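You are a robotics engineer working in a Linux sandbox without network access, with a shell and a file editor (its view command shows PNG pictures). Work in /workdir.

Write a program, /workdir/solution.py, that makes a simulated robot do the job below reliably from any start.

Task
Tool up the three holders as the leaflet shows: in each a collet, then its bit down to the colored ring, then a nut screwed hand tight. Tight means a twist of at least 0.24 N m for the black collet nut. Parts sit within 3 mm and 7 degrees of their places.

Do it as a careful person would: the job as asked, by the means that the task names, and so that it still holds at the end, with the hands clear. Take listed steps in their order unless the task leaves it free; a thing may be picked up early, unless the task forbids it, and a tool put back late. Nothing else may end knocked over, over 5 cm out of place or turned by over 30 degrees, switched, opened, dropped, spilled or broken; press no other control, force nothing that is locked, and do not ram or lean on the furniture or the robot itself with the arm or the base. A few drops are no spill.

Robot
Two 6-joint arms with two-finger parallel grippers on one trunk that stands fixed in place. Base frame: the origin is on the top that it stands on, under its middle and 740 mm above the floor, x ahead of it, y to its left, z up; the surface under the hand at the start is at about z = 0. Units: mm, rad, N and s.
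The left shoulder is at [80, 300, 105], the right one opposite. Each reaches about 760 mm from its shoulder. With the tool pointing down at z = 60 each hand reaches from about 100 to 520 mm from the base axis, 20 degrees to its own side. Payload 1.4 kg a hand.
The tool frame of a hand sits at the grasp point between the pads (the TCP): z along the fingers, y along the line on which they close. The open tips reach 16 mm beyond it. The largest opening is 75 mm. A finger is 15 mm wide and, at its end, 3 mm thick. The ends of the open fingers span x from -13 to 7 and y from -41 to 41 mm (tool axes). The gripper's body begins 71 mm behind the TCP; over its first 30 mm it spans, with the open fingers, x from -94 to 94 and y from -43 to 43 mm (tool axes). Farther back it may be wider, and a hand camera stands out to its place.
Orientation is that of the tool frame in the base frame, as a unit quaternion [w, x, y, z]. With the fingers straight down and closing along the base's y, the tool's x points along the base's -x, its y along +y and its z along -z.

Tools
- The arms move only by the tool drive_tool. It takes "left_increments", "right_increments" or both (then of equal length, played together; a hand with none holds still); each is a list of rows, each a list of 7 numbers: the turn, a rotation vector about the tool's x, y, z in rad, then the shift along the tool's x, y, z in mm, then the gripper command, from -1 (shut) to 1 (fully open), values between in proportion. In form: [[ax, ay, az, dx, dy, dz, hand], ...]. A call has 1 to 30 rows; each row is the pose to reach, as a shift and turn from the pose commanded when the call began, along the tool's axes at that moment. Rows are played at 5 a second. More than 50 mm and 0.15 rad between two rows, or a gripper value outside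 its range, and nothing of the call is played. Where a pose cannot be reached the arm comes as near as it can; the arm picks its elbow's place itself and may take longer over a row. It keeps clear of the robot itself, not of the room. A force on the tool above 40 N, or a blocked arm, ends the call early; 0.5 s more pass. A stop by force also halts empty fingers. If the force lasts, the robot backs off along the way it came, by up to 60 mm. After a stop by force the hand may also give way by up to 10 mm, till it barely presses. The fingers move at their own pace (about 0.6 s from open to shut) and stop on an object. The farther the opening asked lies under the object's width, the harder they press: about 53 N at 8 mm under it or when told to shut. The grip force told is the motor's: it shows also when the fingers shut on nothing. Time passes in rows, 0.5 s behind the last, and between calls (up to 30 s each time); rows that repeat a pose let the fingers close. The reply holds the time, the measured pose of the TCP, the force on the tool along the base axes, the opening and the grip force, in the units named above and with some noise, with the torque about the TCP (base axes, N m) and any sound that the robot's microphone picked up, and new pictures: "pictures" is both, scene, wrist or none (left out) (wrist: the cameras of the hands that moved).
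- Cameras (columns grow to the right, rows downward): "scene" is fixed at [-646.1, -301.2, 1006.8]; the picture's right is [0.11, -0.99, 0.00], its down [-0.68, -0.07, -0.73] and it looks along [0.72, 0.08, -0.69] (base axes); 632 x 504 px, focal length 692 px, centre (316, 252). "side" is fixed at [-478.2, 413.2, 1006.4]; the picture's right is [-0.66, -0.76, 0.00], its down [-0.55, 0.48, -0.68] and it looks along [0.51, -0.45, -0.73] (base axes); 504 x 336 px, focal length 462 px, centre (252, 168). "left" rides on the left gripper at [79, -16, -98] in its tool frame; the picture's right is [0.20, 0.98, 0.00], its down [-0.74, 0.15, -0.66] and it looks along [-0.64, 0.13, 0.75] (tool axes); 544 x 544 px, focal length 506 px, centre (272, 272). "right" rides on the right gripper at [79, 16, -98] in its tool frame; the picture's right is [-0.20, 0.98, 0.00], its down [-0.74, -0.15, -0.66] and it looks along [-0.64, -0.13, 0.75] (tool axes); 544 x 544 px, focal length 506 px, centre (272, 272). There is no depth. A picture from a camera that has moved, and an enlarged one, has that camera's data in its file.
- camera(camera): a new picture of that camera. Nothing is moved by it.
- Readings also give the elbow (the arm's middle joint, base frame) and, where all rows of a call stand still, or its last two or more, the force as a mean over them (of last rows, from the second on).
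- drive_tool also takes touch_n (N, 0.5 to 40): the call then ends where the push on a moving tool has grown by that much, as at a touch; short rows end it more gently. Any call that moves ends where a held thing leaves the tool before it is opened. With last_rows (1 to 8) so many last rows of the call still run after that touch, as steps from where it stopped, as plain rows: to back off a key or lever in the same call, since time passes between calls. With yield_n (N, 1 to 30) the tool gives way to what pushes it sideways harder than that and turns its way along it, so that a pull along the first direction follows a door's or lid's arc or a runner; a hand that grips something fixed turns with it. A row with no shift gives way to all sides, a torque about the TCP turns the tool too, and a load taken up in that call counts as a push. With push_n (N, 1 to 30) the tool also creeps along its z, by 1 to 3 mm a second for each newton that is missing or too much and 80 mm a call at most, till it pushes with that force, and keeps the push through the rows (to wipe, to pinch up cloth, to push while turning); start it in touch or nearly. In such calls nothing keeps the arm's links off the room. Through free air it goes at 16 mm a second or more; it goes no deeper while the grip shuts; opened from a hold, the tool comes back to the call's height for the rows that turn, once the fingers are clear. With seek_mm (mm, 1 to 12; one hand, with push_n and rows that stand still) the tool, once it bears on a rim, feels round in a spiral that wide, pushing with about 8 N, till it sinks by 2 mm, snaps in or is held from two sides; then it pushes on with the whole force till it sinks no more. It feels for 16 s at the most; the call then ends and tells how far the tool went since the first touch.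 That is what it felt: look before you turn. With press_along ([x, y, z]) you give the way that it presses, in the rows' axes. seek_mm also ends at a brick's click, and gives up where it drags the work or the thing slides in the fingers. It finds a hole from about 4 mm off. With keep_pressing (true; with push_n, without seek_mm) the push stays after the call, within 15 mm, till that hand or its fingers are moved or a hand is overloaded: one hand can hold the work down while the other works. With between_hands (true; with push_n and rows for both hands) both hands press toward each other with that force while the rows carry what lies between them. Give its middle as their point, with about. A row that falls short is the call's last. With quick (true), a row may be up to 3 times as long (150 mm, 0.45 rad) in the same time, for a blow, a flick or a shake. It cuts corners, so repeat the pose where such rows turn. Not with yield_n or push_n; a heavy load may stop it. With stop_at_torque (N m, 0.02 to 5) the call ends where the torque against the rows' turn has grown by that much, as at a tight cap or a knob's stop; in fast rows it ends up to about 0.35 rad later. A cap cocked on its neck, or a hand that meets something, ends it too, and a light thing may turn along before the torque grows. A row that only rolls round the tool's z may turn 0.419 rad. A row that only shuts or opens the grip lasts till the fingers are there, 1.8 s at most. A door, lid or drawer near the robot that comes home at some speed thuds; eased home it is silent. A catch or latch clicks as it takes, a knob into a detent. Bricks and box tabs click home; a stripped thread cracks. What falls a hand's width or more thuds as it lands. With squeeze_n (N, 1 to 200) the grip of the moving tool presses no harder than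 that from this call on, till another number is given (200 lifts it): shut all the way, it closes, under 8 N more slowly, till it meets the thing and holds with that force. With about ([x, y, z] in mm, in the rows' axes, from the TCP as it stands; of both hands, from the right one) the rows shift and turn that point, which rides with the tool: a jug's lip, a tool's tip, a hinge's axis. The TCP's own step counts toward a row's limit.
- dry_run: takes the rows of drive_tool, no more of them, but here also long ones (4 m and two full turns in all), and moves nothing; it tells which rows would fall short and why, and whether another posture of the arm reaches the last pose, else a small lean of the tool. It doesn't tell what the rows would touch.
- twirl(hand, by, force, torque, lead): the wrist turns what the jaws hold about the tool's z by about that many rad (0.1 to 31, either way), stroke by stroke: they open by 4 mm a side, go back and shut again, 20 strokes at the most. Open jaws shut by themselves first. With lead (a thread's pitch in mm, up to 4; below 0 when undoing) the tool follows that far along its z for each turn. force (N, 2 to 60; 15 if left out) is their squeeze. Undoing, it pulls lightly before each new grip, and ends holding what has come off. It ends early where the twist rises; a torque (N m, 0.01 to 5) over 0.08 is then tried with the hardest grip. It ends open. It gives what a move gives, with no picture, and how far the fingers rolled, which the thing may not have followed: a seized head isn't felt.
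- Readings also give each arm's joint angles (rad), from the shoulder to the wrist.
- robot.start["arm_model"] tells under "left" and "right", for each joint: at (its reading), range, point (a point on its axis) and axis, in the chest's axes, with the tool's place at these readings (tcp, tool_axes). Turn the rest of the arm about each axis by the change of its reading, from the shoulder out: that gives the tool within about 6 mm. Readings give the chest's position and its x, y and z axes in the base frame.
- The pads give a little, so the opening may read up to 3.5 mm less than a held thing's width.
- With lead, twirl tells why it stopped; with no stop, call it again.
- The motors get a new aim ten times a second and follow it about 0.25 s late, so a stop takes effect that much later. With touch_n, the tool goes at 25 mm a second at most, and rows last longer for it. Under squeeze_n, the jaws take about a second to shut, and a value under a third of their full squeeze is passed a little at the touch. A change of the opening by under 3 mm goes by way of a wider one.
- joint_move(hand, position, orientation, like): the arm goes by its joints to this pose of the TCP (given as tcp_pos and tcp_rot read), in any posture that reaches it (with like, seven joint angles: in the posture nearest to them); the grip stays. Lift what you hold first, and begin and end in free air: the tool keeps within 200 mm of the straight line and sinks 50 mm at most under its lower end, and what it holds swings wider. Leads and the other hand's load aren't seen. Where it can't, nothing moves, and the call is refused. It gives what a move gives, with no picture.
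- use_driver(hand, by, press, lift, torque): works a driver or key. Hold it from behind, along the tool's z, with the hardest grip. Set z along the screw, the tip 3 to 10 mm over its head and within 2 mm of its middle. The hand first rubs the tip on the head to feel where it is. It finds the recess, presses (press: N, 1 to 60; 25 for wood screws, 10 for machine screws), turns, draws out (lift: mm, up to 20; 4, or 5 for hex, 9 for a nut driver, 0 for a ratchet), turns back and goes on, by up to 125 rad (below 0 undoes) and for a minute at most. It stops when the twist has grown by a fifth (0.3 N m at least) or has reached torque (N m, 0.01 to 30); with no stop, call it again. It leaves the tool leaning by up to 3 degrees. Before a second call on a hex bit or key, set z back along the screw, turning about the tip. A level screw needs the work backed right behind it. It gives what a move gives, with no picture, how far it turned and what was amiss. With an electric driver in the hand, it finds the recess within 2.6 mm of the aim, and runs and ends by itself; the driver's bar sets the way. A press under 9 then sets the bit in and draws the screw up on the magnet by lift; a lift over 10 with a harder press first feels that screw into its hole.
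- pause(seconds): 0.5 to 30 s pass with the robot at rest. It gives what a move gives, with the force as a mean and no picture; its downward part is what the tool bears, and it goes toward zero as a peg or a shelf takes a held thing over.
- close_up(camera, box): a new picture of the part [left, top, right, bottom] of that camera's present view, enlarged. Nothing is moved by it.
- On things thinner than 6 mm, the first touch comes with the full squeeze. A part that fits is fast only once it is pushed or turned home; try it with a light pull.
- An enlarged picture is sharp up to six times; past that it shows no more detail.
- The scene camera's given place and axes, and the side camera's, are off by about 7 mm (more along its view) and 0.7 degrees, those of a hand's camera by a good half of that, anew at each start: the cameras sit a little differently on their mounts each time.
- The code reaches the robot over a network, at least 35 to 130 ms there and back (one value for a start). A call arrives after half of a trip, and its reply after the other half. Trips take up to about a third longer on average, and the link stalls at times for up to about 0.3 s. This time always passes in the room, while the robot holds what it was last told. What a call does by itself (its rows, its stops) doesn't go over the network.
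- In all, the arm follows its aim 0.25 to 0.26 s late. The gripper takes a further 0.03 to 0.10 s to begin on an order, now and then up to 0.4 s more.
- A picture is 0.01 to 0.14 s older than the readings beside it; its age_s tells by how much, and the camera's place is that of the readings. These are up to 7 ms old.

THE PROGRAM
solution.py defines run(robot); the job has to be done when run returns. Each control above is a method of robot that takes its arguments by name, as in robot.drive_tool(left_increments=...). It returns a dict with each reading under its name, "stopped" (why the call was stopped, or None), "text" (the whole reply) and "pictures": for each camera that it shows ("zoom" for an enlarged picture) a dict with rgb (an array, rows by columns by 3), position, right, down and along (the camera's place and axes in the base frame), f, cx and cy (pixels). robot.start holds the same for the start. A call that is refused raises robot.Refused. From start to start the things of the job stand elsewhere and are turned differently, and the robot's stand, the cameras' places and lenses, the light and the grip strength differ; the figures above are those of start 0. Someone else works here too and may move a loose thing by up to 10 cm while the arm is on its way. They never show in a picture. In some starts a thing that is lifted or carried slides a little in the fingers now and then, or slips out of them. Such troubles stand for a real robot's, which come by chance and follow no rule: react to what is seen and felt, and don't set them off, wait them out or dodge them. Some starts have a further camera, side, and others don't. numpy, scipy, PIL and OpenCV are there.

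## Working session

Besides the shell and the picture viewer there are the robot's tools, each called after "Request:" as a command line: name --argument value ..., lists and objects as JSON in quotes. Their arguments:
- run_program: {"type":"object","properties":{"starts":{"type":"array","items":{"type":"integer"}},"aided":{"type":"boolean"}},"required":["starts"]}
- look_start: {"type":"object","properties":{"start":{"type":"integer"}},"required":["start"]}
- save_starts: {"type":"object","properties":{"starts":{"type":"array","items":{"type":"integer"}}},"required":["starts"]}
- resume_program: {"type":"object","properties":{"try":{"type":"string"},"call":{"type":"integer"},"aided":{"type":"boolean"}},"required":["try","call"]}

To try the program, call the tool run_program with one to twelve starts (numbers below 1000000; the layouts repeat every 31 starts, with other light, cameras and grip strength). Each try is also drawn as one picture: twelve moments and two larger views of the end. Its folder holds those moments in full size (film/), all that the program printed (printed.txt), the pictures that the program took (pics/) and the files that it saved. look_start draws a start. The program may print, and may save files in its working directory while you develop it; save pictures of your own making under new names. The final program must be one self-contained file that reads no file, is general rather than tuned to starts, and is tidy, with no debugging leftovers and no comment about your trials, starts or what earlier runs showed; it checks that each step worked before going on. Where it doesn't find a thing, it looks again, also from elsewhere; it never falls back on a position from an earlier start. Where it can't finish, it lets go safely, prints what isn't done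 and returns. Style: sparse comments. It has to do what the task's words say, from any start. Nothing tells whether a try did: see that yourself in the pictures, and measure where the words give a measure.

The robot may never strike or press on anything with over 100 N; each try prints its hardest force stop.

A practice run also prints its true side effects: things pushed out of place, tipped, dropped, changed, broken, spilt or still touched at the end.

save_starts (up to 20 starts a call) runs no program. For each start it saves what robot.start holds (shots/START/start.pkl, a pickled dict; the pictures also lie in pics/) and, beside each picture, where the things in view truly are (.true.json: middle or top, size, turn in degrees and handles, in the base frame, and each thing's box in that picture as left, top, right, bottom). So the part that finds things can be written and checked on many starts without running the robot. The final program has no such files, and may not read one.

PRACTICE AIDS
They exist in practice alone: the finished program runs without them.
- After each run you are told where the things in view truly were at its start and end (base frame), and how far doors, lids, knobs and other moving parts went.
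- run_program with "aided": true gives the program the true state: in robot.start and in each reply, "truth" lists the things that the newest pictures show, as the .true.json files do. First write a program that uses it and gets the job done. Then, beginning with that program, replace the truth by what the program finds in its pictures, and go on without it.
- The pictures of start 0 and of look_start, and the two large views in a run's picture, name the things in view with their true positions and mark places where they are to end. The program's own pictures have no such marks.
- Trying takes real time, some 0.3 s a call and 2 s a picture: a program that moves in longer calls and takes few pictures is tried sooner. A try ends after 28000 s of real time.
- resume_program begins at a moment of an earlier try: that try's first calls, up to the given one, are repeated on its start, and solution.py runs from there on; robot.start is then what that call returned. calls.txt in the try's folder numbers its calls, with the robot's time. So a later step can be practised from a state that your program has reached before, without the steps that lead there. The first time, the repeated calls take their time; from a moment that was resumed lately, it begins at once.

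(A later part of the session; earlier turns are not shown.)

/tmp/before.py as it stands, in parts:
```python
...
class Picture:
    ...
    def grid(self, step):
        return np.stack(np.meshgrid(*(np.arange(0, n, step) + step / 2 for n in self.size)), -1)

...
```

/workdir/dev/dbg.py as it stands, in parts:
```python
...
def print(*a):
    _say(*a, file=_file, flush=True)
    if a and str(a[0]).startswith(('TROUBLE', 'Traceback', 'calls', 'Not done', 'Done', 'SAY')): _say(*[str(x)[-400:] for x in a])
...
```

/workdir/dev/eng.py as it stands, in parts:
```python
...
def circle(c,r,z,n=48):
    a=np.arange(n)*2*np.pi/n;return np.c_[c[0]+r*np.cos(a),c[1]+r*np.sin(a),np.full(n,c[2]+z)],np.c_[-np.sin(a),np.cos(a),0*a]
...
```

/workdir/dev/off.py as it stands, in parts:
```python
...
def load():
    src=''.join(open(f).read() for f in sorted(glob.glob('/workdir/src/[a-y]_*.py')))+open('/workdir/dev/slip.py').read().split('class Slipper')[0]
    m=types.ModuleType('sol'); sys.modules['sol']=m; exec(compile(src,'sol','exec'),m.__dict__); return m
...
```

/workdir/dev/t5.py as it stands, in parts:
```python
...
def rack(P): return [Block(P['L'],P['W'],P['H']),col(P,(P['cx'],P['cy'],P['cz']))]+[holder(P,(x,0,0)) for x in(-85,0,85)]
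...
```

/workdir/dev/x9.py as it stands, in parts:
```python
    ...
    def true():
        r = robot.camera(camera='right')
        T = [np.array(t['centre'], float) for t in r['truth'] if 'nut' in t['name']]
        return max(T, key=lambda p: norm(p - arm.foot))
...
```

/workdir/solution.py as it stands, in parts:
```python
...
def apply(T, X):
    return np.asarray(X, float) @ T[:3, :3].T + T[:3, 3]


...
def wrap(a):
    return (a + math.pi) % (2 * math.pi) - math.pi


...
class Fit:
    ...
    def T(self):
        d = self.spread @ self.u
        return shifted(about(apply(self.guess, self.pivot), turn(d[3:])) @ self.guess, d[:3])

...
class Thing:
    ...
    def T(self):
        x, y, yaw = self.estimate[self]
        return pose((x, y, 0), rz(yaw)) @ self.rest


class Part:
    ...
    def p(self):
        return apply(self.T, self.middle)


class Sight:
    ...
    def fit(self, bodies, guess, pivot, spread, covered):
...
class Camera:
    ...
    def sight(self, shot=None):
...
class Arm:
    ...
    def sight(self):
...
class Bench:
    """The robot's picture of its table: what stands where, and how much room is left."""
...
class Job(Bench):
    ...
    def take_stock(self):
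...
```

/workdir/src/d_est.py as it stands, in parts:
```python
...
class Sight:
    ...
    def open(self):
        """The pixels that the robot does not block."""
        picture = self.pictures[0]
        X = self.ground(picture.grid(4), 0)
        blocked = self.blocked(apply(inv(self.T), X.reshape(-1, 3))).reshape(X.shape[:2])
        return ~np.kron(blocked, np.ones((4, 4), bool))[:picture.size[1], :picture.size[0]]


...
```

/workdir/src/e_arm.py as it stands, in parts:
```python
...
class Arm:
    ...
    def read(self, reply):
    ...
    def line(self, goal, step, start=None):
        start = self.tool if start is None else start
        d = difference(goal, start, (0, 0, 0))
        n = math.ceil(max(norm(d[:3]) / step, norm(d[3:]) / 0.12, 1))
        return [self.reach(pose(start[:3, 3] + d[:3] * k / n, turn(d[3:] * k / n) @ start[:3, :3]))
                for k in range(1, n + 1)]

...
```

View /workdir/v/a.png

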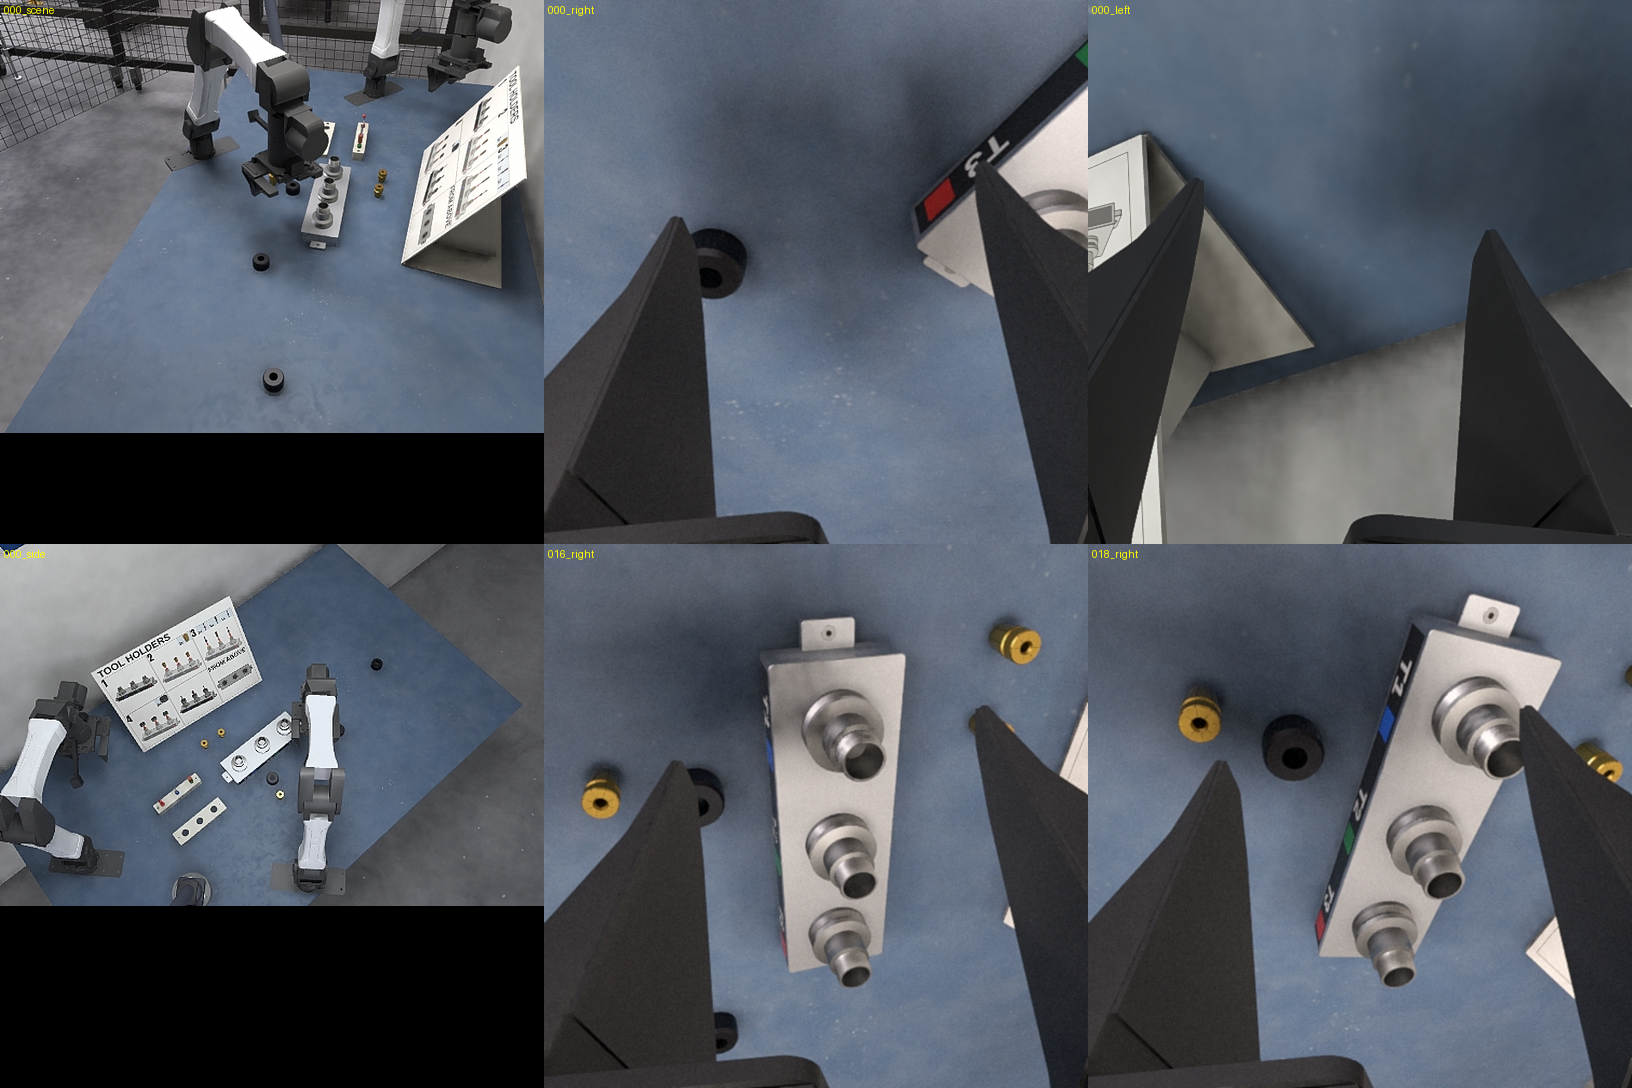

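View /workdir/v/b.png

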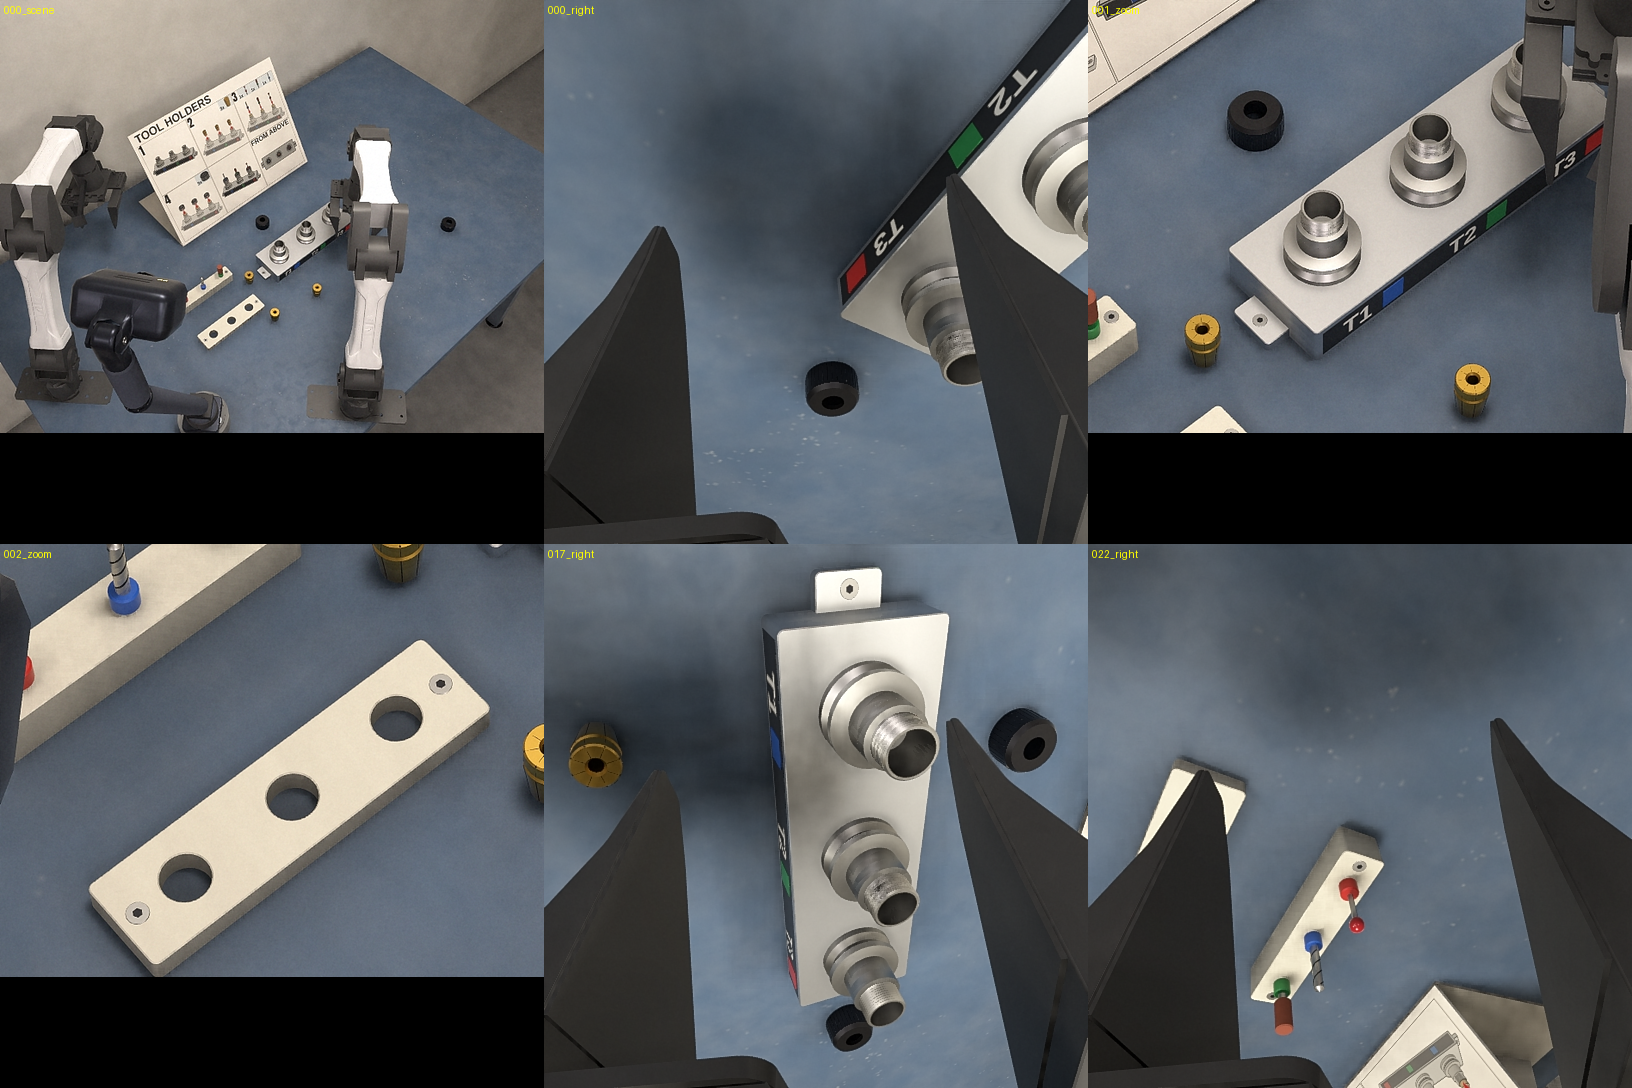

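```bash
cd /workdir && cp solution.py old/final_v6.py && cat build.sh && cat dev/show.sh dev/stack.py && cat > dev/x11.py <<'EOF'


_rp = Bench.read_patches
def _logged_rp(self, sight):
    _rp(self, sight)
    print('PATCHES call', self.robot.n, sight.owner.name, apply(inv(self.rack.T), sight.T[:3, 3]), self.patches.ravel(), self.order)
Bench.read_patches = _logged_rp
_add = Bench.add
def _logged_add(self, sight, fit, bodies, *a):
    t = _add(self, sight, fit, bodies, *a); print('ADD call', self.robot.n, sight.owner.name, len(bodies), self.estimate[t], fit.score, fit.count); return t
Bench.add = _logged_add
def _work(self):
    self.take_stock()
    e = self.estimate
    print('SAY rack', e[self.rack][:2], round(math.degrees(wrap(e[self.rack][2])), 1), 'stand', e[self.stand][:2], self.order, [f'{p.kind.name[:3]}{np.round(p.p[:2]).astype(int).tolist()}' for p in self.loose])
Job.work = _work
Job.finish = lambda self: None
EOF
./build.sh dev/x11.py
```

```text
#!/bin/bash
# usage: build.sh [experiment.py]   (practice build with logging)
cd /workdir; cat src/[a-y]_*.py $1 dev/dbg.py > solution.py; python3 -m py_compile solution.py
#!/bin/bash
# usage: show.sh run from_call to_call  (condensed log)
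python3 - "$@" <<'P'
import re,sys
run,a,b=sys.argv[1],int(sys.argv[2]),int(sys.argv[3]); mode=sys.argv[4] if len(sys.argv)>4 else ''
n=0; last=''; fits=[]
def flush():
    global fits
    if fits:
        best=max(fits,key=lambda l: float(re.search(r'score (\S+)',l)[1]))
        if 'f' in mode or len(fits)>3: print(f'   [{len(fits)} fits]',re.sub(r'\s+',' ',best)[:110])
    fits=[]
for l in open(f'/workdir/runs/{run}/log.txt'):
    l=l.rstrip()
    m=re.search(r'(?:call|glide|TRUTH|!!) (\d+)',l)
    if m: n=int(m[1])
    if not a<=n<=b: continue
    if 'fit#' in l:
        if 'F' in mode: print(re.sub(r'\s+',' ',l)[:120])
        else: fits.append(l)
        continue
    flush()
    if 'TRUTH' in l:
        t=l.split(None,2)[2]
        if t==last: continue
        last=t
    if ('glide' in l or 'settle' in l) and 'g' not in mode: continue
    if l.startswith(' ['): continue
    print(re.sub(r' +',' ',l)[:170])
P
import sys,glob
from PIL import Image
run=sys.argv[1]; ims=[]
for k in sys.argv[2:]:
    f=glob.glob(f'/workdir/runs/{run}/fit{int(k):03d}_*.jpg')[0] if k.isdigit() else f'/workdir/runs/{run}/pics/{k}.png'
    ims.append(Image.open(f).convert('RGB'))
W=max(1088,max(i.width for i in ims)); x=y=h=0; pos=[]
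for im in ims:
    if x+im.width>W: x=0; y+=h; h=0
    pos.append((x,y)); x+=im.width; h=max(h,im.height)
O=Image.new('RGB',(W,y+h))
for im,p in zip(ims,pos): O.paste(im,p)
O.save('/workdir/v/s.png')
```

Request:
run_program --starts '[80,86]' --aided true

```text
start 80: the program ran to its end; ended at 12 s after 16 calls; force stops 0; side effects: none; picture: runs/040_start80/film.png
truly, at the start (base frame, mm): spring collet middle [414.0, 21.0, 16.0], turned 133.0 degrees; spring collet middle [278.0, -211.0, 16.0], turned -29.0 degrees; spring collet middle [452.0, -25.0, 16.0], turned 135.0 degrees; blue drill bit middle [262.0, 78.0, 36.0], turned -45.0 degrees; green sanding drum middle [297.0, 42.0, 33.0], turned -45.0 degrees; red ball probe middle [226.0, 113.0, 34.0], turned -45.0 degrees; black collet nut middle [723.0, -485.0, 11.0], turned 23.0 degrees; black collet nut middle [327.0, -185.0, 11.0], turned 171.0 degrees; black collet nut middle [490.0, -371.0, 11.0], turned -162.0 degrees; tooling leaflet middle [587.0, 95.0, 133.0], turned -51.0 degrees
truly, at the end (base frame, mm): spring collet middle [414.0, 21.0, 16.0], turned 133.0 degrees; spring collet middle [278.0, -211.0, 16.0], turned -29.0 degrees; spring collet middle [452.0, -25.0, 16.0], turned 135.0 degrees; blue drill bit middle [262.0, 78.0, 36.0], turned -45.0 degrees; green sanding drum middle [297.0, 42.0, 33.0], turned -45.0 degrees; red ball probe middle [226.0, 113.0, 34.0], turned -45.0 degrees; black collet nut middle [723.0, -485.0, 11.0], turned 23.0 degrees; black collet nut middle [327.0, -185.0, 11.0], turned 171.0 degrees; black collet nut middle [490.0, -371.0, 11.0], turned -162.0 degrees; tooling leaflet middle [587.0, 95.0, 133.0], turned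 -51.0 degrees
SAY rack [ 413.53 -151.5 ] -44.7 stand [256.53  74.19] ['blue', 'green', 'red'] ['blu[221, 109]', 'red[257, 74]', 'gre[292, 39]', 'col[409, 18]', 'col[448, -28]', 'nut[324, -189]', 'nut[488, -374]', 'nut[721, -486]', 'col[275, -215]']
calls 16 time 12.5

start 86: the program ran to its end; ended at 43 s after 27 calls; force stops 0; side effects: none; picture: runs/040_start86/film.png
truly, at the start (base frame, mm): spring collet middle [312.0, -214.0, 16.0], turned 102.0 degrees; spring collet middle [243.0, -123.0, 16.0], turned 105.0 degrees; spring collet middle [335.0, -58.0, 16.0], turned -34.0 degrees; blue drill bit middle [297.0, 42.0, 36.0], turned -45.0 degrees; green sanding drum middle [332.0, 7.0, 33.0], turned -45.0 degrees; red ball probe middle [262.0, 78.0, 34.0], turned -45.0 degrees; black collet nut middle [598.0, -322.0, 11.0], turned -132.0 degrees; black collet nut middle [505.0, -75.0, 11.0], turned -93.0 degrees; black collet nut middle [526.0, -535.0, 11.0], turned 158.0 degrees; tooling leaflet middle [642.0, 35.0, 133.0], turned -44.0 degrees
truly, at the end (base frame, mm): spring collet middle [312.0, -214.0, 16.0], turned 102.0 degrees; spring collet middle [243.0, -123.0, 16.0], turned 105.0 degrees; spring collet middle [335.0, -58.0, 16.0], turned -34.0 degrees; blue drill bit middle [297.0, 42.0, 36.0], turned -45.0 degrees; green sanding drum middle [332.0, 7.0, 33.0], turned -45.0 degrees; red ball probe middle [262.0, 78.0, 34.0], turned -45.0 degrees; black collet nut middle [598.0, -322.0, 11.0], turned -132.0 degrees; black collet nut middle [505.0, -75.0, 11.0], turned -93.0 degrees; black collet nut middle [526.0, -535.0, 11.0], turned 158.0 degrees; tooling leaflet middle [642.0, 35.0, 133.0], turned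 -44.0 degrees
SAY rack [ 387.49 -124.61] -44.7 stand [291.99  41.08] ['red', 'blue', 'green'] ['red[257, 76]', 'blu[292, 41]', 'gre[327, 6]', 'col[307, -215]', 'col[238, -125]', 'nut[499, -75]', 'nut[522, -535]', 'nut[594, -322]']
calls 27 time 42.6
```

```bash
cd /workdir && grep -v "^ *\(glide\|settle\)" runs/040_start86/log.txt | cut -c1-170 | head -70; echo; grep -v "^ *\(glide\|settle\)" runs/040_start80/log.txt | cut -c1-170 | head -30
```

```text
   fit#0 call 0 nb=1 score 0.93 n 411 moved [ -0.     2.57 -13.37] [ 0.2   0.66 -0.36] |u| 2.2
   fit#1 call 0 nb=1 score 0.94 n 411 moved [ 33.28 -20.98   1.74] [0.3  0.65 0.18] |u| 5.7
   fit#2 call 0 nb=1 score 0.60 n 405 moved [10.54 -6.72 -2.83] [ 0.31  0.57 -1.27] |u| 2.2
   fit#3 call 0 nb=1 score 0.57 n 411 moved [-11.1    6.92  -7.97] [-0.73  1.38 -1.05] |u| 2.7
ADD call 0 scene 1 [629.26  19.31  -0.76] 0.9372535 411
   fit#4 call 1 nb=4 score 0.60 n 1290 moved [-25.97  18.63  -5.89] [ 0.13  0.11 -0.62] |u| 4.7
ADD call 1 scene 4 [ 381.62 -134.72   -0.78] 0.6002101 1290
   fit#5 call 2 nb=3 score 0.47 n 157 moved [-5.06  2.34 -8.72] [-0.72  1.45 -0.6 ] |u| 2.1
   fit#6 call 3 nb=3 score 0.52 n 118 moved [-14.7  -15.95  -0.21] [ 0.56 -1.59 -3.6 ] |u| 3.8
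   fit#7 call 4 nb=3 score 0.91 n 112 moved [-15.64   9.17  -2.33] [0.02 0.29 0.68] |u| 2.7
ADD call 4 scene 3 [285.74  31.2   -0.78] 0.91234297 112
PATCHES call 4 scene [-527.43 -591.34 1184.56] [0.  0.  0.  0.3 0.  0.  0.  0.3 0. ] ['red', 'blue', 'green']
   fit#8 call 5 nb=1 score 0.93 n 242 moved [-0.43  3.9   0.24] [ 0.14 -0.02  0.01] |u| 1.0
ADD call 5 scene 0 [ 300.08 -225.35   -0.  ] 0.9338843 242
   fit#9 call 6 nb=1 score 0.94 n 242 moved [-0.08  4.99 -0.28] [ 0.11  0.01 -0.01] |u| 1.3
ADD call 6 scene 0 [ 230.69 -134.24   -0.  ] 0.93801653 242
   fit#10 call 7 nb=1 score 0.24 n 101 moved [-4.53 -3.53 -1.22] [-0.03  0.08 -0.06] |u| 1.5
   fit#11 call 8 nb=1 score 0.93 n 170 moved [ 0.24 -1.95  1.79] [-0.22  0.05 -0.03] |u| 0.7
ADD call 8 scene 0 [492.78 -86.06  -0.  ] 0.93100333 170
   fit#12 call 9 nb=1 score 0.90 n 172 moved [ 0.53 -1.23  1.5 ] [-0.13 -0.06  0.05] |u| 0.5
ADD call 9 scene 0 [ 515.27 -545.83    0.  ] 0.90020156 172
   fit#13 call 10 nb=1 score 0.24 n 123 moved [ -1.88 -10.25   0.73] [-0.12 -0.03  0.02] |u| 2.6
   fit#14 call 11 nb=1 score 0.31 n 174 moved [ 1.01  0.46 -0.66] [-0.11  0.05 -0.04] |u| 0.4
   fit#15 call 12 nb=1 score 0.28 n 82 moved [-14.68  -0.14   2.41] [ 0.04  0.06 -0.05] |u| 3.7
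   fit#16 call 13 nb=1 score 0.59 n 55 moved [-9.86 11.1   0.94] [ 0.05  0.04 -0.04] |u| 3.7
   fit#17 call 14 nb=1 score 0.91 n 168 moved [-0.8  -4.97  1.12] [-0.38  0.09 -0.09] |u| 1.4
ADD call 14 side 0 [ 596.36 -317.63   -0.  ] 0.9123063 168
   fit#18 call 14 nb=1 score 0.90 n 164 moved [-0.83  2.26  4.47] [-0.06 -0.4  -0.53] |u| 0.5
   fit#19 call 14 nb=1 score 0.32 n 162 moved [ 7.58 13.72 -3.1 ] [-0.1  -0.02 -0.02] |u| 4.0
   fit#20 call 14 nb=1 score 0.32 n 167 moved [10.04 11.85  0.39] [ 0.03 -0.19 -0.16] |u| 3.9
   fit#21 call 14 nb=1 score 0.35 n 53 moved [ 3.75  4.98 -1.99] [ 0.09 -0.06 -0.05] |u| 1.6
> look_at call 14 t 0
   fit#22 call 16 nb=4 score 0.82 n 874 moved [17.81 -4.44  3.53] [-0.51  1.16 -1.03] |u| 1.8
   fit#23 call 16 nb=1 score 0.92 n 240 moved [0.19 0.04 0.46] [ 0.1  -0.06 -0.02] |u| 0.4
   fit#24 call 16 nb=1 score 0.94 n 166 moved [ 0.52 -0.26  0.7 ] [ 0.03 -0.06 -0.03] |u| 0.5
   fit#25 call 16 nb=1 score 0.29 n 41 moved [ 2.27  8.43 -3.93] [0.11 0.01 0.05] |u| 2.4
> look_at call 16 t 11
  > park call 16 t 11
   fit#26 call 19 nb=6 score 0.93 n 472 moved [ 1.4   5.35 -1.62] [-0.18  0.28  0.6 ] |u| 1.0
   fit#27 call 19 nb=1 score 0.31 n 49 moved [ 2.31  6.86 -3.12] [ 0.09 -0.01  0.02] |u| 2.0
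   fit#28 call 20 nb=4 score 0.77 n 660 moved [ 0.01 -0.17  0.04] [ 0.01  0.05 -0.04] |u| 0.2
   fit#29 call 20 nb=6 score 0.66 n 271 moved [0.07 0.31 0.14] [ 0.1  -0.03  0.  ] |u| 0.4
   fit#30 call 20 nb=1 score 0.91 n 385 moved [ 0.25 -0.09 -2.53] [-0.03  0.08 -0.16] |u| 1.2
   fit#31 call 21 nb=1 score 0.81 n 402 moved [ 3.99 -4.83 -9.53] [0.37 0.26 0.49] |u| 2.9
> look_at call 21 t 21
   fit#32 call 22 nb=4 score 0.58 n 1154 moved [-2.17  0.78  0.88] [ 0.05  0.17 -0.  ] |u| 1.6
   fit#33 call 22 nb=6 score 0.93 n 290 moved [-1.25  0.45  0.41] [-0.05  0.09 -0.12] |u| 1.0
> look_at call 22 t 25
   fit#34 call 23 nb=4 score 0.73 n 978 moved [ 2.32 -1.23 -0.76] [-0.04  0.62 -0.28] |u| 1.0
   fit#35 call 23 nb=1 score 0.86 n 241 moved [-0.66 -0.94  0.17] [-0.02  0.05 -0.02] |u| 0.8
   fit#36 call 23 nb=1 score 0.93 n 165 moved [1.15 0.57 0.62] [ 0.03  0.18 -0.06] |u| 0.8
   fit#37 call 23 nb=1 score 0.29 n 102 moved [ 6.05 12.41  0.86] [ 0.13 -0.   -0.03] |u| 3.5
   fit#38 call 23 nb=1 score 0.35 n 168 moved [ 2.83 -5.88  0.94] [ 0.08  0.02 -0.  ] |u| 1.6
> look_at call 23 t 29
   fit#39 call 24 nb=4 score 0.73 n 1130 moved [-0.79  2.04 -0.19] [-0.38  0.02 -0.  ] |u| 1.3
   fit#40 call 24 nb=1 score 0.83 n 222 moved [-0.79  0.27  0.18] [0.01 0.03 0.02] |u| 0.6
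   fit#41 call 25 nb=4 score 0.66 n 1287 moved [0.26 0.05 0.59] [ 0.02 -0.2   0.02] |u| 0.7
   fit#42 call 25 nb=6 score 0.91 n 368 moved [-0.03  0.11  0.03] [ 0.11 -0.05  0.08] |u| 0.4
   fit#43 call 25 nb=1 score 0.91 n 411 moved [-0.11  0.06 -2.37] [-0.08  0.05 -0.11] |u| 1.1
   fit#44 call 26 nb=4 score 0.73 n 1238 moved [-0.87 -1.25  2.62] [-0.   -0.16 -0.27] |u| 1.1
   fit#45 call 26 nb=6 score 0.85 n 443 moved [-1.09 -0.99  2.27] [ 0.04 -0.02 -0.02] |u| 1.1
   fit#46 call 26 nb=1 score 0.77 n 400 moved [ 1.16 -1.06 -2.76] [0.46 0.34 0.04] |u| 2.1
> look_at call 26 t 34
   fit#47 call 27 nb=1 score 0.91 n 155 moved [-0.42 -0.66  0.85] [ 0.01  0.04 -0.  ] |u| 0.7
ORDER ['red', 'blue', 'green'] [('red bit', array([256.56,  76.37,  30.5 ])), ('blue bit', array([291.99,  41.08,  30.5 ])), ('green bit', array([327.41,   5.79,  30.5 ])
SAY rack [ 387.49 -124.61] -44.7 stand [291.99  41.08] ['red', 'blue', 'green'] ['red[257, 76]', 'blu[292, 41]', 'gre[327, 6]', 'col[307, -215]', 'col[238, -125]', 'nut[4
calls 27 time 42.6

   fit#0 call 0 nb=1 score 0.61 n 411 moved [-1.52 -5.07 -6.79] [ 1.23 -0.34 -0.46] |u| 1.8
   fit#1 call 0 nb=1 score 0.65 n 411 moved [ -0.93 -21.58  -8.01] [ 0.49  0.86 -0.61] |u| 3.9
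   fit#2 call 0 nb=1 score 0.57 n 411 moved [-1.91 14.41 -3.74] [-0.27 -1.35  1.41] |u| 2.8
   fit#3 call 0 nb=1 score 0.58 n 411 moved [-0.96  9.31 -6.26] [ 1.65 -0.95  0.26] |u| 2.3
ADD call 0 scene 1 [585.61  88.45  -0.88] 0.6529033 411
   fit#4 call 1 nb=4 score 0.83 n 1281 moved [1.08 2.38 5.56] [-0.31  1.15  0.68] |u| 1.2
ADD call 1 scene 4 [ 410.72 -151.84    2.36] 0.8255759 1281
   fit#5 call 2 nb=3 score 0.82 n 34 moved [ 1.2   8.45 -2.28] [0.25 1.56 1.33] |u| 1.6
   fit#6 call 3 nb=3 score 0.89 n 157 moved [ 0.57  1.19 -1.2 ] [ 0.1  -1.31 -0.96] |u| 0.8
ADD call 3 scene 3 [254.29  73.51  -0.78] 0.89252603 157
PATCHES call 3 scene [818.96  72.58 733.7 ] [0. 0. 0. 0. 0. 0. 0. 0. 0.] None
   fit#7 call 4 nb=1 score 0.87 n 224 moved [-0.53  2.62 -1.08] [-0.56  0.2  -0.2 ] |u| 1.0
ADD call 4 scene 0 [406.52  17.23  -0.  ] 0.8660714 224
   fit#8 call 5 nb=1 score 0.86 n 226 moved [-0.76  3.11 -1.73] [-0.55  0.35 -0.37] |u| 1.3
ADD call 5 scene 0 [444.86 -27.61  -0.  ] 0.8552055 226
   fit#9 call 6 nb=1 score 0.35 n 165 moved [-12.69 -10.32   0.52] [ 0.03  0.03 -0.03] |u| 4.1
   fit#10 call 7 nb=1 score 0.16 n 63 moved [-7.61 -6.22  0.85] [-0.06  0.04 -0.04] |u| 2.5
   fit#11 call 8 nb=1 score 0.39 n 85 moved [-1.66  9.81  2.54] [-0.01  0.05 -0.05] |u| 2.6
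   fit#12 call 9 nb=1 score 0.21 n 117 moved [ 4.47 -5.39 -1.34] [-0.03 -0.11  0.12] |u| 1.8
   fit#13 call 10 nb=1 score 0.95 n 146 moved [-0.6  -4.65  2.87] [-0.22 -0.05  0.06] |u| 1.4
ADD call 10 scene 0 [ 321.55 -189.73    0.  ] 0.9490792 146
   fit#14 call 11 nb=1 score 0.98 n 169 moved [-1.05 -8.77  6.64] [-0.42  0.07 -0.07] |u| 2.8
ADD call 11 scene 0 [ 485.19 -373.78   -0.  ] 0.97633135 169
   fit#15 call 12 nb=1 score 0.99 n 178 moved [ -0.54 -10.8    9.  ] [-0.46  0.15 -0.15] |u| 3.6
ADD call 12 scene 0 [ 718.13 -486.     -0.  ] 0.98876405 178
   fit#16 call 13 nb=1 score 0.88 n 239 moved [0.86 0.24 1.15] [ 0.48 -0.06  0.02] |u| 0.7
ADD call 13 side 0 [ 275.95 -215.96    0.  ] 0.8786611 239
   fit#17 call 13 nb=1 score 0.87 n 108 moved [ 3.56 -2.59  7.29] [0.75 1.36 1.22] |u| 1.2
> look_at call 13 t 0
   fit#18 call 15 nb=4 score 0.79 n 1269 moved [ 2.85 -7.78 -3.31] [ 2.08 -1.03  2.92] |u| 2.4
```

```bash
cd /workdir && cat > dev/t22.py <<'EOF'
import glob, json, sys, numpy as np, cv2
from PIL import Image
import matplotlib; matplotlib.use('Agg')
import matplotlib.pyplot as plt
pts={}
for f in sorted(glob.glob('/workdir/shots/*/pics/*.true.json')):
    t=json.load(open(f)); im=np.array(Image.open(f.replace('.true.json','.png')).convert('RGB'))
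    logs=np.log(cv2.GaussianBlur(im.astype(np.float32),(0,0),0.8)+10)
    s=logs[::4,::4].reshape(-1,3); b=s[:,2]-s[:,0]
    c=logs-np.median(s[b>=np.percentile(b,85)],axis=0)
    for th in (t if isinstance(t,list) else t.get('things',[])):
        if 'box' not in th: continue
        l,u,r,d=[int(v) for v in th['box']]
        p=c[max(u,0):d+1,max(l,0):r+1].reshape(-1,3)
        red,blue=p[:,0]-p[:,1],p[:,2]-p[:,1]
        k=red>0.45
        pts.setdefault(th['name'],[]).append(np.c_[red[k],blue[k]][:400])
for n,v in pts.items():
    v=np.vstack(v)
    if len(v) and any(w in n for w in('spring','red','green')):
        w=v[v[:,0]>0.55]; print(n,len(v),len(w),np.percentile(w[:,1],[1,10,50,90,99]).round(2),np.percentile(w[:,0],[10,50,90,99]).round(2))
        plt.scatter(v[:,0],v[:,1],s=2,label=n)
plt.legend(); plt.grid(); plt.savefig('/workdir/v/a.png')
EOF
python3 dev/t22.py 2>&1 | tail -8
```

```text
Traceback (most recent call last):
  File "/workdir/dev/t22.py", line 3, in <module>
    import matplotlib; matplotlib.use('Agg')
    ^^^^^^^^^^^^^^^^^
ModuleNotFoundError: No module named 'matplotlib'
```

```bash
cd /workdir && python3 - <<'EOF'
s=open('dev/t22.py').read()
s=s.replace("import matplotlib; matplotlib.use('Agg')\nimport matplotlib.pyplot as plt\n","O=np.full((700,700,3),255,np.uint8)\n")
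s=s.replace("        plt.scatter(v[:,0],v[:,1],s=2,label=n)\n","        col={'s':(0,170,220),'r':(0,0,255),'g':(0,130,0)}[n[0]]\n        for a,b in v: cv2.circle(O,(int(a*300),int(100-b*300)),1,col,-1)\n")
s=s.replace("plt.legend(); plt.grid(); plt.savefig('/workdir/v/a.png')","for k in np.arange(-2,2.4,.25):\n    cv2.line(O,(int(k*300),0),(int(k*300),700),(200,200,200)); cv2.line(O,(0,int(100-k*300)),(700,int(100-k*300)),(200,200,200)); cv2.putText(O,str(k),(int(k*300),12),0,.4,0); cv2.putText(O,str(k),(0,int(100-k*300)),0,.4,0)\ncv2.imwrite('/workdir/v/a.png',O)")
open('dev/t22.py','w').write(s)
EOF
python3 dev/t22.py 2>&1 | tail -8
```

```text
spring collet 778 219 [-1.67 -1.52 -1.18 -0.63 -0.14] [0.56 0.66 0.69 0.7 ]
red ball probe 2491 1916 [-0.32 -0.29 -0.23 -0.05 -0.02] [0.58 0.76 1.04 1.19]
green sanding drum 2095 1418 [-0.43 -0.4  -0.35 -0.28 -0.24] [0.57 0.63 0.69 0.73]
```

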